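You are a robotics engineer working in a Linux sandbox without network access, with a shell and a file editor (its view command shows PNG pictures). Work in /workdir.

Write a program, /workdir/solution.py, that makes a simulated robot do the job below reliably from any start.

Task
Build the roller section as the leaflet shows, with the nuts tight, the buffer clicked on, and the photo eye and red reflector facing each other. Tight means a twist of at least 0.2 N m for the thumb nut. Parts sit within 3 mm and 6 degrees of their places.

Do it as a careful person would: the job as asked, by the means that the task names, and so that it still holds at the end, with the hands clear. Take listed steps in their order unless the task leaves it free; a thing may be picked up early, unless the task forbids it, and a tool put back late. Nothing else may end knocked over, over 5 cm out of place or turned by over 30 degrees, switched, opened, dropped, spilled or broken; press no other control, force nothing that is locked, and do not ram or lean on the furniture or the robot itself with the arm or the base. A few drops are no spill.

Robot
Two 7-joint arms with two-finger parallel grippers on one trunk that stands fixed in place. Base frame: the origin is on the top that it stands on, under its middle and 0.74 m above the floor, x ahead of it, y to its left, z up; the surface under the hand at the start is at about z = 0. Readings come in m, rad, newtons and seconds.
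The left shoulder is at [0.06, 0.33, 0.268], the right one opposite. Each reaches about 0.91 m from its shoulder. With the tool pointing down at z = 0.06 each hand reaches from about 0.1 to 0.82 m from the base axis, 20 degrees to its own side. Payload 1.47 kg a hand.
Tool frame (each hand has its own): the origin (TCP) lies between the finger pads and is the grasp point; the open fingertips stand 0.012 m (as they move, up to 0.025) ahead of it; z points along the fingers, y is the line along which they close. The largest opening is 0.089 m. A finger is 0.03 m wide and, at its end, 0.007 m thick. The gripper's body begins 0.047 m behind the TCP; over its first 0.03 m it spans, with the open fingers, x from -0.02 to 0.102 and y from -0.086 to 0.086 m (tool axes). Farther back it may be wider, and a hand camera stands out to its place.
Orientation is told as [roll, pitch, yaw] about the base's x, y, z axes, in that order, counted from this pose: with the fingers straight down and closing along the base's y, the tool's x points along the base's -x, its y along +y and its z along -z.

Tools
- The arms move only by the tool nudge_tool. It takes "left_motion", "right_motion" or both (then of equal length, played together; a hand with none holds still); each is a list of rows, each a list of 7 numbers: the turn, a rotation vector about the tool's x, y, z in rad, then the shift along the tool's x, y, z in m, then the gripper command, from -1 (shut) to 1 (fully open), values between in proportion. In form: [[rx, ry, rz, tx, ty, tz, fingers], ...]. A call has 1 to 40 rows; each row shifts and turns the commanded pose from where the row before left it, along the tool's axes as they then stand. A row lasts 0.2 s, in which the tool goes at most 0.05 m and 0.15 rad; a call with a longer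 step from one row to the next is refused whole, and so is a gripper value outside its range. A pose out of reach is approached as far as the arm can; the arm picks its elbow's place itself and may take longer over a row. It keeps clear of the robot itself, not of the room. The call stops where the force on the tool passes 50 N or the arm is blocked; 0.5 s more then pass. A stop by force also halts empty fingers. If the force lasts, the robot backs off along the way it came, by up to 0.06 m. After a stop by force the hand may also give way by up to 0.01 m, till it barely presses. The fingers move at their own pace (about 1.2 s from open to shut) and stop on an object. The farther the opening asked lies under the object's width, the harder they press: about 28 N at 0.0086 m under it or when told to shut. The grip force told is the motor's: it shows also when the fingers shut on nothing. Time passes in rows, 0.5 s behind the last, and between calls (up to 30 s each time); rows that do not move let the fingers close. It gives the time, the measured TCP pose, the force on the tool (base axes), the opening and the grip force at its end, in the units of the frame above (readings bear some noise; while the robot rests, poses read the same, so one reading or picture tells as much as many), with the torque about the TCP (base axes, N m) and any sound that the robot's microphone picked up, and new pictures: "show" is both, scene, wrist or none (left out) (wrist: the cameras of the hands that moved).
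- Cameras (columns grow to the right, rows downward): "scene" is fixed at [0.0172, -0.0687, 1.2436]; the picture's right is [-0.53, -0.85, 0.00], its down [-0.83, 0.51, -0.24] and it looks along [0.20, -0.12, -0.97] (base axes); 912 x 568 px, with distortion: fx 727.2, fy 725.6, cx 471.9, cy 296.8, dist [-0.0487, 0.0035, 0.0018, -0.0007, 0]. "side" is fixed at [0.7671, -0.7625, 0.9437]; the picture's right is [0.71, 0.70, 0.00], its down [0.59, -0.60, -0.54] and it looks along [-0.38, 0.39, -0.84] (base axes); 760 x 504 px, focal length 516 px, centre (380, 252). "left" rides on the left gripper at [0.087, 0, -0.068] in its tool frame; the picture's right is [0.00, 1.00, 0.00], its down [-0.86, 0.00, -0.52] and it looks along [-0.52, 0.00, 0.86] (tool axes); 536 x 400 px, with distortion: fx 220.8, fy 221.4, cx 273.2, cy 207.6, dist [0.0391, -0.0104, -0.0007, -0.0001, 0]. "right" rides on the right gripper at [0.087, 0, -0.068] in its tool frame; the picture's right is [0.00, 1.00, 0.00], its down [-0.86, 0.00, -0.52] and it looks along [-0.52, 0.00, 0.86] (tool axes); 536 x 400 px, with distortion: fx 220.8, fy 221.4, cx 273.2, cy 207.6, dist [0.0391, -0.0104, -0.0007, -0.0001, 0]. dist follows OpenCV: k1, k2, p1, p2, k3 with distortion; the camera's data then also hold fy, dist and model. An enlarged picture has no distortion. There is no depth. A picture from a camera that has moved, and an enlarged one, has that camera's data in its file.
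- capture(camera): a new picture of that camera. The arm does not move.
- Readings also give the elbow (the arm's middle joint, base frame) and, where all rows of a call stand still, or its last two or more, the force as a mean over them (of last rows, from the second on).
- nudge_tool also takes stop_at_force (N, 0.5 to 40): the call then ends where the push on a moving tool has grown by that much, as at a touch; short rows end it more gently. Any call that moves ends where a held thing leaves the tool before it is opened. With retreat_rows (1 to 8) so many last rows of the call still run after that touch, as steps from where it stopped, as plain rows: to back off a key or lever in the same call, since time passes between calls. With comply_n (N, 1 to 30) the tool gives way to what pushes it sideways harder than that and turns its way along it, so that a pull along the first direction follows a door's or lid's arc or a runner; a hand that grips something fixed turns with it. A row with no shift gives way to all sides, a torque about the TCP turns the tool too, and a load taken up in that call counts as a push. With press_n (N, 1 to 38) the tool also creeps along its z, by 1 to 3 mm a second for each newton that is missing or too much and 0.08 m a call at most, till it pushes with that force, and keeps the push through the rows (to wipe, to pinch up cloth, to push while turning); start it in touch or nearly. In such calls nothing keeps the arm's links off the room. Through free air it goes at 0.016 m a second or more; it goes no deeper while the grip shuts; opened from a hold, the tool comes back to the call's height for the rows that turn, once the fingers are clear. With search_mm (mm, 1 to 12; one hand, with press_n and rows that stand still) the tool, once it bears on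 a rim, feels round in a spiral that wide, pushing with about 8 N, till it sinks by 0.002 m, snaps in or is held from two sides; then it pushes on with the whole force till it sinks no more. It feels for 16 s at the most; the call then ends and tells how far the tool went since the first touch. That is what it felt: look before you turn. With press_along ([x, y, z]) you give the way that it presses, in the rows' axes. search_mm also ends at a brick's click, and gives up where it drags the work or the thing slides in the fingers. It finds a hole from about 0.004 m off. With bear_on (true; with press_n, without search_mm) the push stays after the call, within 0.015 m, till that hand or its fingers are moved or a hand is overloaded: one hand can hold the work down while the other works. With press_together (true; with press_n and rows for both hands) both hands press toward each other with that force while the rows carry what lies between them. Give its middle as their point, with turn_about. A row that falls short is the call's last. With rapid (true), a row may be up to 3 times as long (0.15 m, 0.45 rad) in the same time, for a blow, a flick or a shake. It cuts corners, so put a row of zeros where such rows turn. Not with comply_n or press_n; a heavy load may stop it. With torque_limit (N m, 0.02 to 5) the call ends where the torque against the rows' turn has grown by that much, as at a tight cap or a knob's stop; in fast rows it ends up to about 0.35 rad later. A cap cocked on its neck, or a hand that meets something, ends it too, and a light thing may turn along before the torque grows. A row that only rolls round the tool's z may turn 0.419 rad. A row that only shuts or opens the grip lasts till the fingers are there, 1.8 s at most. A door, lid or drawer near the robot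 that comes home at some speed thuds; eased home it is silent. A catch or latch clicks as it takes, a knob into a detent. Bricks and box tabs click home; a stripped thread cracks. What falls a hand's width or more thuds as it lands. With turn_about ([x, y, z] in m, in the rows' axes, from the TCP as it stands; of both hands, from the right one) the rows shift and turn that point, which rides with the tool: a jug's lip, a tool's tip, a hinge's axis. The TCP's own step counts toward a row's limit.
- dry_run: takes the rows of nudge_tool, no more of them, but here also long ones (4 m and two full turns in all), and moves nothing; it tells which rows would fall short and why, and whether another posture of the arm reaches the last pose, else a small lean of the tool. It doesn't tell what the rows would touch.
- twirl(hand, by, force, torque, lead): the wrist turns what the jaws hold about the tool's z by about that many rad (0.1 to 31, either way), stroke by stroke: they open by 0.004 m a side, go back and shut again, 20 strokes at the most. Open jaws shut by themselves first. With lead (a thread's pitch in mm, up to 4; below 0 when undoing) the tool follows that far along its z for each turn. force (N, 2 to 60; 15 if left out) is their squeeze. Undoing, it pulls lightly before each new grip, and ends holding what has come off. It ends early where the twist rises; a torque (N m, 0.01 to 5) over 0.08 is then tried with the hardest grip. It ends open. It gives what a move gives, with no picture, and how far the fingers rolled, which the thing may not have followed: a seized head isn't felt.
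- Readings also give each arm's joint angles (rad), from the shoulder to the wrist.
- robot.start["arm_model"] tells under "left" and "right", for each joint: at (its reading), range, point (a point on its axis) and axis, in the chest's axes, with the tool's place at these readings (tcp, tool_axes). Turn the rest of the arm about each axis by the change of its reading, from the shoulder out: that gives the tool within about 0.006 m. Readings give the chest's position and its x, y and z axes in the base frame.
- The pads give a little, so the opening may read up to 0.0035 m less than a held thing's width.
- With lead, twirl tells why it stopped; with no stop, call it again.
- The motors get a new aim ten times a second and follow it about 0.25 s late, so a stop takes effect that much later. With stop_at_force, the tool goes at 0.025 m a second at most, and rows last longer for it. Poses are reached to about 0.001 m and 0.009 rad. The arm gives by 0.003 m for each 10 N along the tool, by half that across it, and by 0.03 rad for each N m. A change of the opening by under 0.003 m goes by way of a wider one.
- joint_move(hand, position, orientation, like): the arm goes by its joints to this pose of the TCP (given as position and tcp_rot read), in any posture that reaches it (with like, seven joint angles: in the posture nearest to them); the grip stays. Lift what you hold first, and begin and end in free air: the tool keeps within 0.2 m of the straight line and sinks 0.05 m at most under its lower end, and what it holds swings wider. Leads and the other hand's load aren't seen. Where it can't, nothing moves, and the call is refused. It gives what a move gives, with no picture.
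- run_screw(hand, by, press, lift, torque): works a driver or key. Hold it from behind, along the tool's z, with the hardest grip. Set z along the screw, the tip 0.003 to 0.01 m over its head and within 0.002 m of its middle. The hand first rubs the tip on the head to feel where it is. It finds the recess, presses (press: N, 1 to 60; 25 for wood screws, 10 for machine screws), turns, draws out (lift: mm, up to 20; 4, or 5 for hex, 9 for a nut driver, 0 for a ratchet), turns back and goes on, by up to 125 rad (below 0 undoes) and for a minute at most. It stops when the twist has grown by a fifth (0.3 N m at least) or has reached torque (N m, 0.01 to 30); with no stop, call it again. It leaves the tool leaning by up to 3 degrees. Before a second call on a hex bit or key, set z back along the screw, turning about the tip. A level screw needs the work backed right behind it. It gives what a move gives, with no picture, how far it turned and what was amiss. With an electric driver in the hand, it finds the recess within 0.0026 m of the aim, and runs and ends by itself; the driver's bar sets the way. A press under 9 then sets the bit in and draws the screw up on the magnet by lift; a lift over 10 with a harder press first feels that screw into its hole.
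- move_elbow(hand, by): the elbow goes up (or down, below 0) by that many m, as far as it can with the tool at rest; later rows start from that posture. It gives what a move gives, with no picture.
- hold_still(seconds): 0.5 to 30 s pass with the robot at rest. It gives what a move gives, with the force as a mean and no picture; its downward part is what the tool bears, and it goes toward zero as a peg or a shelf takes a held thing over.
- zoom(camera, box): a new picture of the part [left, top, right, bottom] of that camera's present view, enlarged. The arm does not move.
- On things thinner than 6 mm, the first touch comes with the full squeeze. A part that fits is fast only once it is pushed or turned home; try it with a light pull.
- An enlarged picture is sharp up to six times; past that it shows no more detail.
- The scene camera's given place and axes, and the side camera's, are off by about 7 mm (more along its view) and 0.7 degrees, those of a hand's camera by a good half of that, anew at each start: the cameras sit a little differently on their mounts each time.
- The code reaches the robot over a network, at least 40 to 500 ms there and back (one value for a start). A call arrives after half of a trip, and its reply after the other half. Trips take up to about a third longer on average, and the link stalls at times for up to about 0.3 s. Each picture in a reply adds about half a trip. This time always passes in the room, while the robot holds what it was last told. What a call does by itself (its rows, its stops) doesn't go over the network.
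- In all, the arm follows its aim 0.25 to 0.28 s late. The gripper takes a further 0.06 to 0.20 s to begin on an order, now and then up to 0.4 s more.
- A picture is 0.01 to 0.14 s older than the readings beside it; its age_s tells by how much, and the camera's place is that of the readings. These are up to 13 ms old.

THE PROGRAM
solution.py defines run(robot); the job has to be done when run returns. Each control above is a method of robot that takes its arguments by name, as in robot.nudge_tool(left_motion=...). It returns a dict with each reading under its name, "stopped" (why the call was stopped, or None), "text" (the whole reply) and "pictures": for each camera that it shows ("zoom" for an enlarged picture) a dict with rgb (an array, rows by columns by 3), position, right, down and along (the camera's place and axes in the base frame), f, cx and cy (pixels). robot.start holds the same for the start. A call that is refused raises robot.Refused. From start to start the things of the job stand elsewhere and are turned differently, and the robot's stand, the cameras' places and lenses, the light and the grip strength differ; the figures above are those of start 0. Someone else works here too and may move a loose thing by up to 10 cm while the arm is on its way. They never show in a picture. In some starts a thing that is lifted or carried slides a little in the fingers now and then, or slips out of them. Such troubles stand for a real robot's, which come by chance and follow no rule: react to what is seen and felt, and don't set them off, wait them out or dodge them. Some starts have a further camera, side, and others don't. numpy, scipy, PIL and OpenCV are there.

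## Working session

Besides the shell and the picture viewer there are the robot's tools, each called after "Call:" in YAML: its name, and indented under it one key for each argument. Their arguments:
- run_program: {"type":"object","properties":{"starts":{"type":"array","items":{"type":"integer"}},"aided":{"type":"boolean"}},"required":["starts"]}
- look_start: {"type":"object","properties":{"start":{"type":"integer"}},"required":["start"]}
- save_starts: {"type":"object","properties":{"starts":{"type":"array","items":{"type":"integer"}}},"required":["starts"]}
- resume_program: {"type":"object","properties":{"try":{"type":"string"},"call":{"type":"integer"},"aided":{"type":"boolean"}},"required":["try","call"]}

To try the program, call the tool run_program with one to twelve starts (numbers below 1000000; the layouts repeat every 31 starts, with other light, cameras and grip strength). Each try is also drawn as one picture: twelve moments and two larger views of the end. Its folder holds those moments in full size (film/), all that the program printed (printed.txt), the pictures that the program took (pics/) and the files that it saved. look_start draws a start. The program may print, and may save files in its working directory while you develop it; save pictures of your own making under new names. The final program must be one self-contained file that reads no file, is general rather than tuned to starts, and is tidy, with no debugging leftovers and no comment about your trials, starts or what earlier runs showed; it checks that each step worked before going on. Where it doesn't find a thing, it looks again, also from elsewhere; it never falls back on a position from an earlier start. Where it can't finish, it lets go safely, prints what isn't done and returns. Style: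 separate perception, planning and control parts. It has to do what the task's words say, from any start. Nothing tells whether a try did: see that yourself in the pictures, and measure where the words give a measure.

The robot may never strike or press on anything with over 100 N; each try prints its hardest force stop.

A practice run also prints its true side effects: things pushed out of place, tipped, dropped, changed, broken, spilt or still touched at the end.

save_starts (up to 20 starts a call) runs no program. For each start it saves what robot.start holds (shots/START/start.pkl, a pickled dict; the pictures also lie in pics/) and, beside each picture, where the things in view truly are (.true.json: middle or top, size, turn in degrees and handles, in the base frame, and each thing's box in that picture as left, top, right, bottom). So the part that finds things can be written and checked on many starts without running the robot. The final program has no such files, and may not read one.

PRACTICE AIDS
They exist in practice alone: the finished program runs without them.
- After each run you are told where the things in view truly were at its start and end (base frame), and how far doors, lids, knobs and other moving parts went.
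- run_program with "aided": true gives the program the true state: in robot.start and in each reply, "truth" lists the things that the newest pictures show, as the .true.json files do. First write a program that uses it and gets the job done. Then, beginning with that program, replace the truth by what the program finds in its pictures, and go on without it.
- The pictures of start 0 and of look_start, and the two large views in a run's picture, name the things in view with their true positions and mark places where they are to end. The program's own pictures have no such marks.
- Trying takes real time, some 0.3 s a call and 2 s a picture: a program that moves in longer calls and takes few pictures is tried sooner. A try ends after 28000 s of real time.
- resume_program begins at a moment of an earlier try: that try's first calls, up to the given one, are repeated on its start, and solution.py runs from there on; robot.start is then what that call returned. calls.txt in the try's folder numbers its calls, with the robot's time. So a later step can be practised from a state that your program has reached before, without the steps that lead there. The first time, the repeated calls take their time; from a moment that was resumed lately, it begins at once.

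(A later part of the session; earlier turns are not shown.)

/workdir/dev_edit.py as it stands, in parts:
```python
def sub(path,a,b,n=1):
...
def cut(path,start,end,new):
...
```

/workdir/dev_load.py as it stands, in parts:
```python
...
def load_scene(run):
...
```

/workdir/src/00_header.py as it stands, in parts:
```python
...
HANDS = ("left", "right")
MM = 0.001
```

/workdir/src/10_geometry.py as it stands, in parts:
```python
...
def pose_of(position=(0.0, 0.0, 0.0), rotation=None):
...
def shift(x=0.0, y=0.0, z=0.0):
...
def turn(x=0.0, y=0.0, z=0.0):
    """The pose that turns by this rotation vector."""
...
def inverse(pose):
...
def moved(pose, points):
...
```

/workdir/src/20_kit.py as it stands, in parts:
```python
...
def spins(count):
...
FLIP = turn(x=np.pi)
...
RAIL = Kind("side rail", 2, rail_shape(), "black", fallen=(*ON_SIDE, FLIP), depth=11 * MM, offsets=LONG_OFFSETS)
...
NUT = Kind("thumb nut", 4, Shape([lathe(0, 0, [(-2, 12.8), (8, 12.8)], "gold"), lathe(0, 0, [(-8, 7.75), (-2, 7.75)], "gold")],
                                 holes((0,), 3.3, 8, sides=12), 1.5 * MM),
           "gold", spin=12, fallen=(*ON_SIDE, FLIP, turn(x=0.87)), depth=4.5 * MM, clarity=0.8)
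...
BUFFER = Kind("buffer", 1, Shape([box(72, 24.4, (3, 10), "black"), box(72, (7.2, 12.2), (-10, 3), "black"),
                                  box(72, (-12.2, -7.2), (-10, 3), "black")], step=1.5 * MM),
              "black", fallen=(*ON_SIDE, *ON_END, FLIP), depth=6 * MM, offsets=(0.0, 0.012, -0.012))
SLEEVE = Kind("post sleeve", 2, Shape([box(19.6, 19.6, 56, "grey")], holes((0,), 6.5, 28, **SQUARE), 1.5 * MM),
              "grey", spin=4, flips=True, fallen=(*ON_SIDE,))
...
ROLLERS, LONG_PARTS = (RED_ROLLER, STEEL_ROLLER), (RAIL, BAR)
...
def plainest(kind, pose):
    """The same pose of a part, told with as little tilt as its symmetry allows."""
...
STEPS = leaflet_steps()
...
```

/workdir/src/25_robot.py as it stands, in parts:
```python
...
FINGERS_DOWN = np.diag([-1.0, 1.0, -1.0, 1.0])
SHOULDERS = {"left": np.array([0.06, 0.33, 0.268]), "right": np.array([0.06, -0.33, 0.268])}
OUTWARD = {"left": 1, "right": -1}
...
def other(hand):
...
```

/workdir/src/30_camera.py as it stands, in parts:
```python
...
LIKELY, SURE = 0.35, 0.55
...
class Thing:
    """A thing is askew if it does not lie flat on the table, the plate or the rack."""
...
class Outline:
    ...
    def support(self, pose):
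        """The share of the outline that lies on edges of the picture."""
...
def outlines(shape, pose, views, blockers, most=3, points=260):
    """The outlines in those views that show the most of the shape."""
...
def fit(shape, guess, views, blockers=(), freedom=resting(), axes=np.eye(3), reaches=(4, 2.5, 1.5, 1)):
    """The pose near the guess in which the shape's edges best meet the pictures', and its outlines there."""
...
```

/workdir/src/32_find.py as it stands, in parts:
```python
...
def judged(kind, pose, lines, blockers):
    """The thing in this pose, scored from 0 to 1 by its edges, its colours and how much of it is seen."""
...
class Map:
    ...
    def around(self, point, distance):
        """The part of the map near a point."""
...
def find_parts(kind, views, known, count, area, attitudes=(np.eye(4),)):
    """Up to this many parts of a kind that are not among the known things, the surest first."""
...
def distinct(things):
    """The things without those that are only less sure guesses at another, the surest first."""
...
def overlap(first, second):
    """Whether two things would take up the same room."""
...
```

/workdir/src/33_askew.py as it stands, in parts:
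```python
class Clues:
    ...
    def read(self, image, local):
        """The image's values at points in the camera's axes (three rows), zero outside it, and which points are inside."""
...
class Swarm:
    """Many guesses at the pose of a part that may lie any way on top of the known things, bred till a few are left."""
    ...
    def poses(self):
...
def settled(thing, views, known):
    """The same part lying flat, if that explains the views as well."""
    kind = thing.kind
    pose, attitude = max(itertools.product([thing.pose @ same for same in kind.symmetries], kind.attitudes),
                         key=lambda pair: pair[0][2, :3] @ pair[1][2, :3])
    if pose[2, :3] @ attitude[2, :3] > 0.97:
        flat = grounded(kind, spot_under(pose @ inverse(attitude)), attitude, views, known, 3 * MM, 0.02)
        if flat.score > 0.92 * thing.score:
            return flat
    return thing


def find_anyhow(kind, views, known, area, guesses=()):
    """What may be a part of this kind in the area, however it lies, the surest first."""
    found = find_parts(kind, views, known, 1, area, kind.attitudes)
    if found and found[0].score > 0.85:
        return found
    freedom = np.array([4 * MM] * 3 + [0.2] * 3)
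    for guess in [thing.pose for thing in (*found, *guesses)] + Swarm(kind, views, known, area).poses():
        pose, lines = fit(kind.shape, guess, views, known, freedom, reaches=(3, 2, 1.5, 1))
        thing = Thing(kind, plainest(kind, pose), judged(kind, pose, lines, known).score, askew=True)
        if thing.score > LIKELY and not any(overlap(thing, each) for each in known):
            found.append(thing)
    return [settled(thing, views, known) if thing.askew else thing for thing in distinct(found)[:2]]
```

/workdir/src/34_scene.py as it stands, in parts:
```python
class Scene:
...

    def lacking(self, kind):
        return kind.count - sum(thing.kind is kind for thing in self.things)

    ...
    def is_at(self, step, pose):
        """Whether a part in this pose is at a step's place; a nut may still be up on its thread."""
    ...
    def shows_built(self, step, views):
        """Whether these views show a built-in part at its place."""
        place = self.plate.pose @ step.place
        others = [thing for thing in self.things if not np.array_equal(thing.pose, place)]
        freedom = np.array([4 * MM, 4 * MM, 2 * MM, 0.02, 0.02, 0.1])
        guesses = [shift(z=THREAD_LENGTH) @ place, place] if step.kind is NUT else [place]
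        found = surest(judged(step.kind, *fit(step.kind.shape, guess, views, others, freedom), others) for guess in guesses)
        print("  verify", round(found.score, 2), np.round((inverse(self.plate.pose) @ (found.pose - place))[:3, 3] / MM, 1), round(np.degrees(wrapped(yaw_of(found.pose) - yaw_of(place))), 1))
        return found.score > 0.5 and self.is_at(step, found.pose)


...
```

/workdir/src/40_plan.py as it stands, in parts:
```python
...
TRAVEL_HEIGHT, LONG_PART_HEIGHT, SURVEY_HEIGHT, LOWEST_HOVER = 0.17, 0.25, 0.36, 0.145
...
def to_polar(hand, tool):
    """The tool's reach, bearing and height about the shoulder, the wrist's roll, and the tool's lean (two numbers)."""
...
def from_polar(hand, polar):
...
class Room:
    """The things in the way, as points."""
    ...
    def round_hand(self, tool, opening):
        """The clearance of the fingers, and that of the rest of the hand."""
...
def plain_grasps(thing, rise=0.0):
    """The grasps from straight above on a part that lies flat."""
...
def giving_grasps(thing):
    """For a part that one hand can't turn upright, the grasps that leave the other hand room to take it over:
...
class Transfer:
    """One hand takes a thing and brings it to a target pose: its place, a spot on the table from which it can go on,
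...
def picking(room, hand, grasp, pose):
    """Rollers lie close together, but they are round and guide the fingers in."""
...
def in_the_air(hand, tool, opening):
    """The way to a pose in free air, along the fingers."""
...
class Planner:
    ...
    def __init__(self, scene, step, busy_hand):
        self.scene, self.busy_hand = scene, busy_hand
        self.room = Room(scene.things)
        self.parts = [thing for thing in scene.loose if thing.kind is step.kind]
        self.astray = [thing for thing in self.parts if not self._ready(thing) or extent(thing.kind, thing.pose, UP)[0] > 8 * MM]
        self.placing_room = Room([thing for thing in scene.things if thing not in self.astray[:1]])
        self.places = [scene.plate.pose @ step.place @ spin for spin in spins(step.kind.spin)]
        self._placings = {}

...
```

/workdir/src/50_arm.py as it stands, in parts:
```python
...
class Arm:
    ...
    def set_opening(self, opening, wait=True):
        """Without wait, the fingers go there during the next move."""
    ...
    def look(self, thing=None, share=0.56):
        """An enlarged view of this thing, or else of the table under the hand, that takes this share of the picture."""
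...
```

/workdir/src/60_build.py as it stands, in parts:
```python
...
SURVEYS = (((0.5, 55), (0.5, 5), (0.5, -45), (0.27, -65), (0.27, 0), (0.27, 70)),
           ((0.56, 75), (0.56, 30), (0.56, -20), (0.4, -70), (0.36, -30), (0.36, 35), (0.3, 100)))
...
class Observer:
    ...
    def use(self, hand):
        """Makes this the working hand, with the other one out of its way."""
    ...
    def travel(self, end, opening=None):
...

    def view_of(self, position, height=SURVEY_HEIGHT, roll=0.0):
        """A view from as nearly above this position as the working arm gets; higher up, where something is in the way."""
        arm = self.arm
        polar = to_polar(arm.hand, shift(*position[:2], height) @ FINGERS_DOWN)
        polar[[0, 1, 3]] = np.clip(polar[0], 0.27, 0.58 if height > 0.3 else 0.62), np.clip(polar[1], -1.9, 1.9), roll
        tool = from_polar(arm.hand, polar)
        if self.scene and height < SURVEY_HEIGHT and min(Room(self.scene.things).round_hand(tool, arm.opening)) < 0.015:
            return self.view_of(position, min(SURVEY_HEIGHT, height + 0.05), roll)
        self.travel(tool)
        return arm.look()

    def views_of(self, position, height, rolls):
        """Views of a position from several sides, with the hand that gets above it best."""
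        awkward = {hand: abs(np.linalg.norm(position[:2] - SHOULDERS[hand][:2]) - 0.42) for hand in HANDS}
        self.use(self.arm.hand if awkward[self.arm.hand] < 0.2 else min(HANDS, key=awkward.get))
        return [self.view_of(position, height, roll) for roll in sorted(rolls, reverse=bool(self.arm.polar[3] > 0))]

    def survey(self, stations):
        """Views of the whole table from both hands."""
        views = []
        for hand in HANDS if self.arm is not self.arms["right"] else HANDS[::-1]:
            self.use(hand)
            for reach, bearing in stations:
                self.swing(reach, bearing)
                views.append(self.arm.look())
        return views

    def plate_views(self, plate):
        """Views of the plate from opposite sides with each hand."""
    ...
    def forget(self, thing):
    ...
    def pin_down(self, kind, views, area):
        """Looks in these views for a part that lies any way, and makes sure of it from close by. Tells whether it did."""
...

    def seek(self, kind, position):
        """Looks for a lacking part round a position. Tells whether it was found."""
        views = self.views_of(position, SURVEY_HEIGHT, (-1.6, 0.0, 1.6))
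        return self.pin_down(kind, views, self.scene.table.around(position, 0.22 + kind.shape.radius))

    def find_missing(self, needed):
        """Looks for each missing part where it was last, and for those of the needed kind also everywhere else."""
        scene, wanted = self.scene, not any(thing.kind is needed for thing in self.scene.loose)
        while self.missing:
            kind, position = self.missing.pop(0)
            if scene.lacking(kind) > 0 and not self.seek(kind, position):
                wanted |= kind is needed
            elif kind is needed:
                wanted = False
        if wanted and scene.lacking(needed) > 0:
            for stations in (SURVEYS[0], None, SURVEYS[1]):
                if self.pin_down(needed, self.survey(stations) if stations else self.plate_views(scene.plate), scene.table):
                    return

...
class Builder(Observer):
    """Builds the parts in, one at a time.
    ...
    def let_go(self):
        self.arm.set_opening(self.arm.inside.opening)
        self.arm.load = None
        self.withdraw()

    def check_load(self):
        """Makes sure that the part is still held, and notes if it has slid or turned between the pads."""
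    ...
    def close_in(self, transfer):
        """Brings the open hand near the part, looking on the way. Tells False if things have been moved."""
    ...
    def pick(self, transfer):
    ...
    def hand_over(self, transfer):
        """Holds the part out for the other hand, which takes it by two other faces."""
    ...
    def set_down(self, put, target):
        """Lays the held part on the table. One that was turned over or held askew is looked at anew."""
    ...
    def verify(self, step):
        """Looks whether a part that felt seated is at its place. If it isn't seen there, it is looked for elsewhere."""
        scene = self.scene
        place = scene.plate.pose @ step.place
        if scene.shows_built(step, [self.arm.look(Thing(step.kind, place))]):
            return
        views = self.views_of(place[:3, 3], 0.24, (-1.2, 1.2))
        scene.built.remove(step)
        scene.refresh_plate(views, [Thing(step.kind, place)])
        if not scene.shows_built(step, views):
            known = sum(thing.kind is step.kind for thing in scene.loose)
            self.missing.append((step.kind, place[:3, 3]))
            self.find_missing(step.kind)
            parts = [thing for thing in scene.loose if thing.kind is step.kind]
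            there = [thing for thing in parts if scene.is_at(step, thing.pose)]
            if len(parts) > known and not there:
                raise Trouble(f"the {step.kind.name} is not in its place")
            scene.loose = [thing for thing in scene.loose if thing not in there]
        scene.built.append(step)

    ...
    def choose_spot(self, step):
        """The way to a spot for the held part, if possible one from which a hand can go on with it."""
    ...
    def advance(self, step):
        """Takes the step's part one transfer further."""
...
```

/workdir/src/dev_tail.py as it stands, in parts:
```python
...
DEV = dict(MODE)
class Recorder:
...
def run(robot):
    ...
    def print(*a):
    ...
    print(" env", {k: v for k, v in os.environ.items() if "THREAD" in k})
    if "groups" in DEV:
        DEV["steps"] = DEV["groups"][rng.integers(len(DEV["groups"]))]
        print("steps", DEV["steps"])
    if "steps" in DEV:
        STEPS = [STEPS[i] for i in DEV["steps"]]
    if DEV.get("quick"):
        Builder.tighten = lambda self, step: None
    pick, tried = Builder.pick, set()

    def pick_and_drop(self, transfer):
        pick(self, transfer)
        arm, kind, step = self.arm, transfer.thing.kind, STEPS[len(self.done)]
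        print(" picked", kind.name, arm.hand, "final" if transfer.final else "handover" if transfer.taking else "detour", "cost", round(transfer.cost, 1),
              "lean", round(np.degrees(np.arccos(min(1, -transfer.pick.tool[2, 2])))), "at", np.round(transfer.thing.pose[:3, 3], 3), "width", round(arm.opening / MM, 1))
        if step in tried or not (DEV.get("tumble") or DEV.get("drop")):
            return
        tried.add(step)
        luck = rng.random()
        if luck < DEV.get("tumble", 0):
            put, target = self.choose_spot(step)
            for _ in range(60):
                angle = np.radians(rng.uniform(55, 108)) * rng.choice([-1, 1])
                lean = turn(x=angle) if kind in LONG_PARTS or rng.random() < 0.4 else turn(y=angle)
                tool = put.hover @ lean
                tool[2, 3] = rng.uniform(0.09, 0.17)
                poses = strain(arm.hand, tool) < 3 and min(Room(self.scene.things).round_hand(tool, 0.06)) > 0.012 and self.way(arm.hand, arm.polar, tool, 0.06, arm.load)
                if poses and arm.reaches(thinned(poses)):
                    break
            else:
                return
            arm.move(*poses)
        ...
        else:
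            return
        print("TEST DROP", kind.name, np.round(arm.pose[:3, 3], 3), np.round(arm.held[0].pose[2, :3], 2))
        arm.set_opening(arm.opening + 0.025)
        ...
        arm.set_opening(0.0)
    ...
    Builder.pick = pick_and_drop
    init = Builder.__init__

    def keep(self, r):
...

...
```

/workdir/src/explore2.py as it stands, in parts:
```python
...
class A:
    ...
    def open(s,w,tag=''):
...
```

View /tmp/s.png

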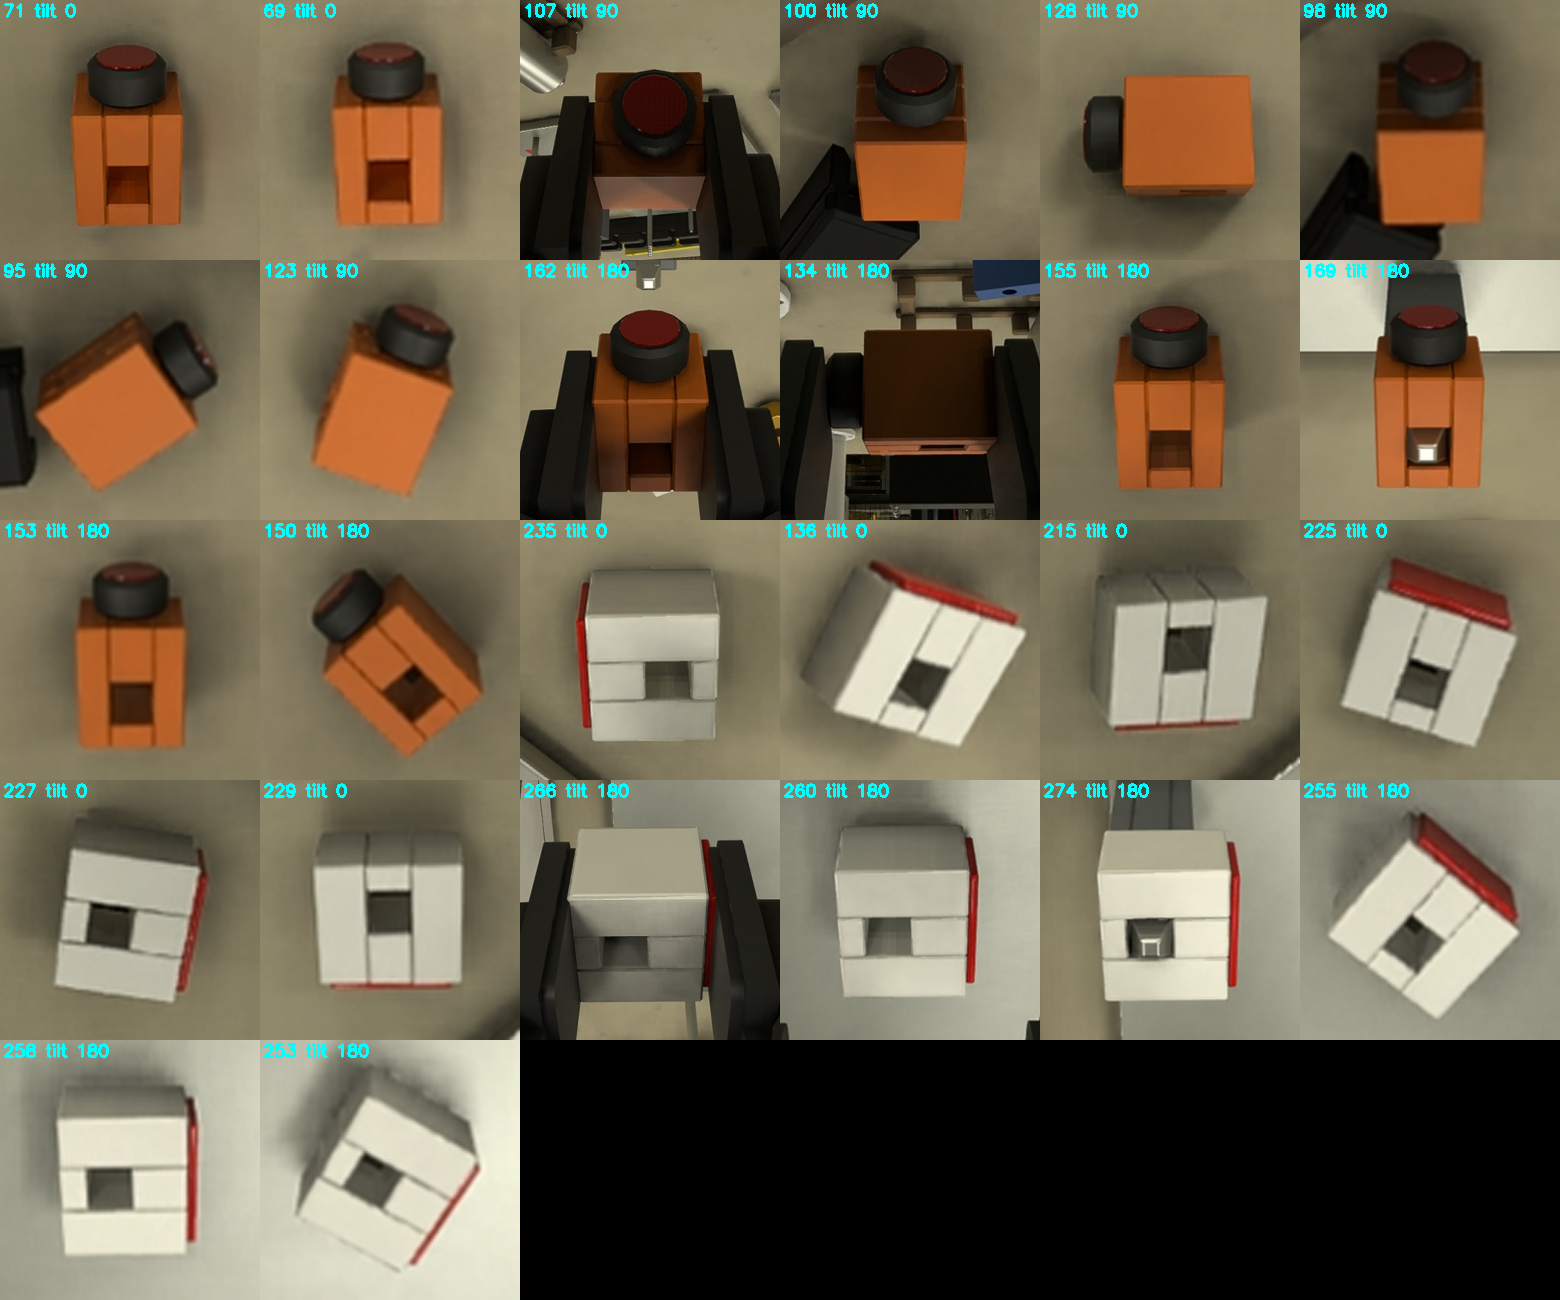

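```bash
cd /workdir; cat > /tmp/e.py <<'EOF'
from dev_edit import *
A='src/33_askew.py'
sub(A,'''    """The same part lying flat, if that explains the views as well."""''','''    """The same part lying flat, if that is much the same pose or explains the views as well."""''')
sub(A,'''        if flat.score > 0.92 * thing.score:
            return flat
    return thing
''','''        apart = np.abs(moved(pose, kind.shape.corners)[:, 2] - moved(flat.pose, kind.shape.corners)[:, 2]).max()
        if flat.score > (0.6 if apart < 4 * MM else 0.92) * thing.score:
            return flat
    return thing


def turned_over(thing, views, known):
    """Whether a rail or a buffer really lies the other way up. Its outline is much the same, so what tells is how many
    edges each way accounts for."""
    def accounted(pose):
        lines = outlines(thing.kind.shape, pose, views, known, points=10 ** 4)
        return sum((line.support(pose) - 0.3) * line.weights.sum() for line in lines)

    return thing.kind in (RAIL, BUFFER) and accounted(thing.pose @ FLIP) > accounted(thing.pose)
''')
cut(A,'def find_anyhow(',None,'''def find_anyhow(kind, views, known, area, guesses=()):
    """What may be a part of this kind in the area, however it lies, the surest first."""
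    found = find_parts(kind, views, known, 1, area, kind.attitudes)
    if not found or found[0].score < 0.85:
        freedom = np.array([4 * MM] * 3 + [0.2] * 3)
        for guess in [thing.pose for thing in (*found, *guesses)] + Swarm(kind, views, known, area).poses():
            pose, lines = fit(kind.shape, guess, views, known, freedom, reaches=(3, 2, 1.5, 1))
            thing = Thing(kind, plainest(kind, pose), judged(kind, pose, lines, known).score, askew=True)
            if thing.score > LIKELY and not any(overlap(thing, each) for each in known):
                found.append(thing)
    found = [settled(thing, views, known) if thing.askew else thing for thing in distinct(found)[:2]]
    for thing in found:
        if turned_over(thing, views, known):
            thing.pose = thing.pose @ FLIP
    return found
''')
S='src/34_scene.py'
sub(S,"return found.score > 0.5 and self.is_at(step, found.pose)","return found.score > 0.5 and self.is_at(step, found.pose) and not (step.kind is RAIL and turned_over(found, views, others))")
B='src/60_build.py'
cut(B,'    def view_of(','    def survey(','''    def view_of(self, position, height=SURVEY_HEIGHT, roll=0.0):
        """A view from as nearly above this position as the working arm gets with room to spare."""
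        arm, room = self.arm, Room(self.scene.things)
        polar = to_polar(arm.hand, shift(*position[:2], height) @ FINGERS_DOWN)
        polar[[0, 1, 3]] = np.clip(polar[0], 0.27, 0.58 if height > 0.3 else 0.62), np.clip(polar[1], -1.9, 1.9), roll
        for share in np.linspace(0.0, 1.0, 13):
            tool = from_polar(arm.hand, polar + share * ((0.42, 0.0, SURVEY_HEIGHT + 0.04, roll, 0.0, 0.0) - polar))
            if min(room.round_hand(tool, arm.opening)) > 0.018:
                break
        self.travel(tool)
        return arm.look()

    def views_of(self, position, height, rolls):
        """Views of a position from as many of these sides as can be had, with the hand that gets above it best."""
        awkward = {hand: abs(np.linalg.norm(position[:2] - SHOULDERS[hand][:2]) - 0.42) for hand in HANDS}
        self.use(self.arm.hand if awkward[self.arm.hand] < 0.2 else min(HANDS, key=awkward.get))
        views = []
        for roll in sorted(rolls, reverse=bool(self.arm.polar[3] > 0)):
            with contextlib.suppress(Trouble):
                views.append(self.view_of(position, height, roll))
        return views or [self.arm.look()]

''')
cut(B,'    def seek(','''

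# ====''','''    def seek(self, kind, position):
        """Looks for a lacking part round the position where it was last, if there is one, and then everywhere else."""
        table = self.scene.table
        if position is not None:
            views = self.views_of(position, SURVEY_HEIGHT, (-1.6, 0.0, 1.6))
            if self.pin_down(kind, views, table.around(position, 0.22 + kind.shape.radius)):
                return
        for stations in (SURVEYS[0], None, SURVEYS[1]):
            if self.pin_down(kind, self.survey(stations) if stations else self.plate_views(self.scene.plate), table):
                return

    def find_missing(self):
        while self.missing:
            kind, position = self.missing[0]
            if self.scene.lacking(kind) > 0:
                self.seek(kind, position)
            self.missing.pop(0)
''')
sub(B,'''            self.find_missing(step.kind)
            parts = [thing for thing in scene.loose if thing.kind is step.kind]
            there''','''            self.find_missing()
            parts = scene.loose_of(step.kind)
            there''')
sub(B,"known = sum(thing.kind is step.kind for thing in scene.loose)","known = len(scene.loose_of(step.kind))")
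sub(B,'''        self.find_missing(step.kind)
        parts = [thing for thing in self.scene.loose if thing.kind is step.kind]
''','''        self.find_missing()
        if not self.scene.loose_of(step.kind):
            self.seek(step.kind, None)
        parts = self.scene.loose_of(step.kind)
''')
sub(B,'''                arm.load = None

    def recover''','''                arm.load = None
                arm.set_opening(0.008)

    def recover''')
sub(S,"    def lacking(self, kind):","    def loose_of(self, kind):\n        return [thing for thing in self.loose if thing.kind is kind]\n\n    def lacking(self, kind):")
sub('src/40_plan.py',"self.parts = [thing for thing in scene.loose if thing.kind is step.kind]","self.parts = scene.loose_of(step.kind)")
T='src/dev_tail.py'
sub(T,'''        if step in tried or not (DEV.get("tumble") or DEV.get("drop")):
            return
        tried.add(step)
''','''        if tried.count(step) >= DEV.get("repeat", {}).get(kind.name, 1) or not transfer.final or not (DEV.get("tumble") or DEV.get("drop")):
            return
        tried.append(step)
''')
sub(T,"pick, tried = Builder.pick, set()","pick, tried = Builder.pick, []")
sub(T,'''        if luck < DEV.get("tumble", 0):''','''        if kind.name not in DEV.get("kinds", [kind.name]):
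            return
        if luck < DEV.get("tumble", 0) and kind not in (*LONG_PARTS, *ROLLERS):''')
sub(T,"rng.uniform(55, 108)","rng.uniform(70, 120)")
sub(T,"lean = turn(x=angle) if kind in LONG_PARTS or rng.random() < 0.4 else turn(y=angle)","lean = turn(y=angle)")
sub(T,"    init = Builder.__init__\n",'''    advance, flipped = Builder.advance, []

    def flip_first(self, step):
        if step.kind is NUT and not flipped and DEV.get("flipnut"):
            flipped.append(1)
            options, room = [], Room(self.scene.things)
            for thing, hand, spin in itertools.product(self.scene.loose_of(NUT), HANDS, spins(2)):
                lean = turn(x=-OUTWARD[hand] * np.pi / 2)
                for grasp in plain_grasps(thing, 5 * MM):
                    way = picking(room, hand, grasp, thing.pose)
                    put = in_the_air(hand, shift(0.4, 0, 0.24) @ lean @ spin @ FINGERS_DOWN, 0.046)
                    target = put.tool @ inverse(grasp.hold)
                    taking = min(((g, in_the_air(other(hand), target @ g.hold, 0.04)) for g in giving_grasps(Thing(NUT, lean @ pose_of(rotation=target[:3, :3])))), key=lambda e: e[1].cost)
                    if way:
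                        options.append(Transfer(thing, grasp, way, put, target, False, taking))
            self.transfer = transfer = min(options, key=lambda t: t.cost)
            self.use(transfer.pick.hand)
            self.close_in(transfer)
            self.pick(transfer)
            self.hand_over(transfer)
            self.set_down(*self.choose_spot(step))
            self.forget(self.scene.loose[-1])
            print("TEST FLIP done")
        advance(self, step)
    Builder.advance = flip_first
    init = Builder.__init__
''')
EOF
./py /tmp/e.py; ./py dev_names.py | grep -v "unused local" | cut -c1-100; cat > /tmp/v.py <<'EOF'
exec(open('dev_load.py').read())
def again(run,ns,kind,built=(),guess=None):
    cams,V=views_of(run,min(ns),max(ns),True); sc,_=load_scene(run); sc.built=[STEPS[i] for i in built]
    sc.loose=[t for t in sc.loose if t.kind is not kind]; V=[v for v in V if v.n in ns]; t0=time.time()
    F=find_anyhow(kind,V,sc.things,sc.table.around(np.array(guess),kind.shape.radius+0.05))
    print(run,ns,[(round(t.score,2),t.askew,t.pose[:3,3]*1e3,t.pose[2,:3]) for t in F],round(time.time()-t0))
again('018_start18',(192,194,196),RAIL,[0],(0.6,0.42))
again('018_start18',(165,167,169),RAIL,[0],(0.46,0.08))
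again('018_start18',(136,138,140),RAIL,[0],(0.425,0))
again('018_start15',(93,95,97),SLEEVE,[],(0.56,0.38))
again('018_start15',(121,123,125),SLEEVE,[],(0.52,0.34))
EOF
./py /tmp/v.py
```

```text
unused: []
attributes not defined here: ['Refused', 'T', 'all', 'any', 'append', 'argmax', 'argmin', 'as_matrix
stored, never read: []
long lines: 11
018_start18 (192, 194, 196) [(0.8, False, array([600.95, 420.41,  18.  ]), array([ 0., -0.,  1.]))] 11
018_start18 (165, 167, 169) [(0.76, True, array([461.91,  77.56,  64.68]), array([0., 0., 1.]))] 8
018_start18 (136, 138, 140) [(0.83, False, array([425.08,  -5.4 ,  18.  ]), array([ 0.,  1., -0.]))] 12
018_start15 (93, 95, 97) [(0.76, False, array([560.09, 380.17,  28.  ]), array([ 0., -0.,  1.]))] 13
018_start15 (121, 123, 125) [(0.73, False, array([520.52, 340.02,  28.  ]), array([0., 0., 1.]))] 12
```

```bash
cd /workdir && ls && wc -l src/*.py && free -m && ps aux --sort=-rss | head -8 && cat /tmp/watch.txt | tail -3
```

```text
backup
dev_edit.py
dev_fallen.py
dev_fit0.py
dev_gt.py
dev_load.py
dev_names.py
dev_plan.py
dev_plate.py
dev_trace.py
dev_truth.py
dev_util.py
dev_watch.sh
mk
pics
py
runs
shots
solution.py
src
start0
tr
    19 src/00_header.py
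   185 src/10_geometry.py
   190 src/20_kit.py
    52 src/25_robot.py
   254 src/30_camera.py
   342 src/32_find.py
   176 src/33_askew.py
   130 src/34_scene.py
   445 src/40_plan.py
   188 src/50_arm.py
   537 src/60_build.py
   135 src/dev_tail.py
    68 src/explore2.py
    36 src/explore_base.py
  2757 total
               total        used        free      shared  buff/cache   available
Mem:            3987         358        3458          13         395        3629
Swap:              0           0           0
USER       PID %CPU %MEM    VSZ   RSS TTY      STAT START   TIME COMMAND
root         1  1.0  0.3  68528 14276 ?        S<Ll Dec21   6:20 /process_api --firecracker-init --addr 0.0.0.0:2024 --max-ws-buffer-size 32768 --block-local-connections --log-vsock-port 5002 --control-vsock-port 5001 --listen-vsock-port 2024 --tcp-readiness-only --auth-required
agent    10085  0.0  0.1   7112  4236 ?        R    04:49   0:00 ps aux --sort=-rss
agent     9825  0.0  0.1   5392  4228 ?        S    04:45   0:00 /bin/bash ./dev_watch.sh
agent      447  0.0  0.0   6040  3564 ?        Ss   Dec21   0:02 bash /dev/fd/3
agent    10046  0.0  0.0   7696  3472 ?        S    04:49   0:00 sleep 60
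agent    10073  0.0  0.0   7696  3456 ?        S    04:49   0:00 sleep 10
04:49:26 avail 3592 load 0.63
04:49:36 avail 3629 load 0.54
04:49:46 avail 3629 load 0.45
```

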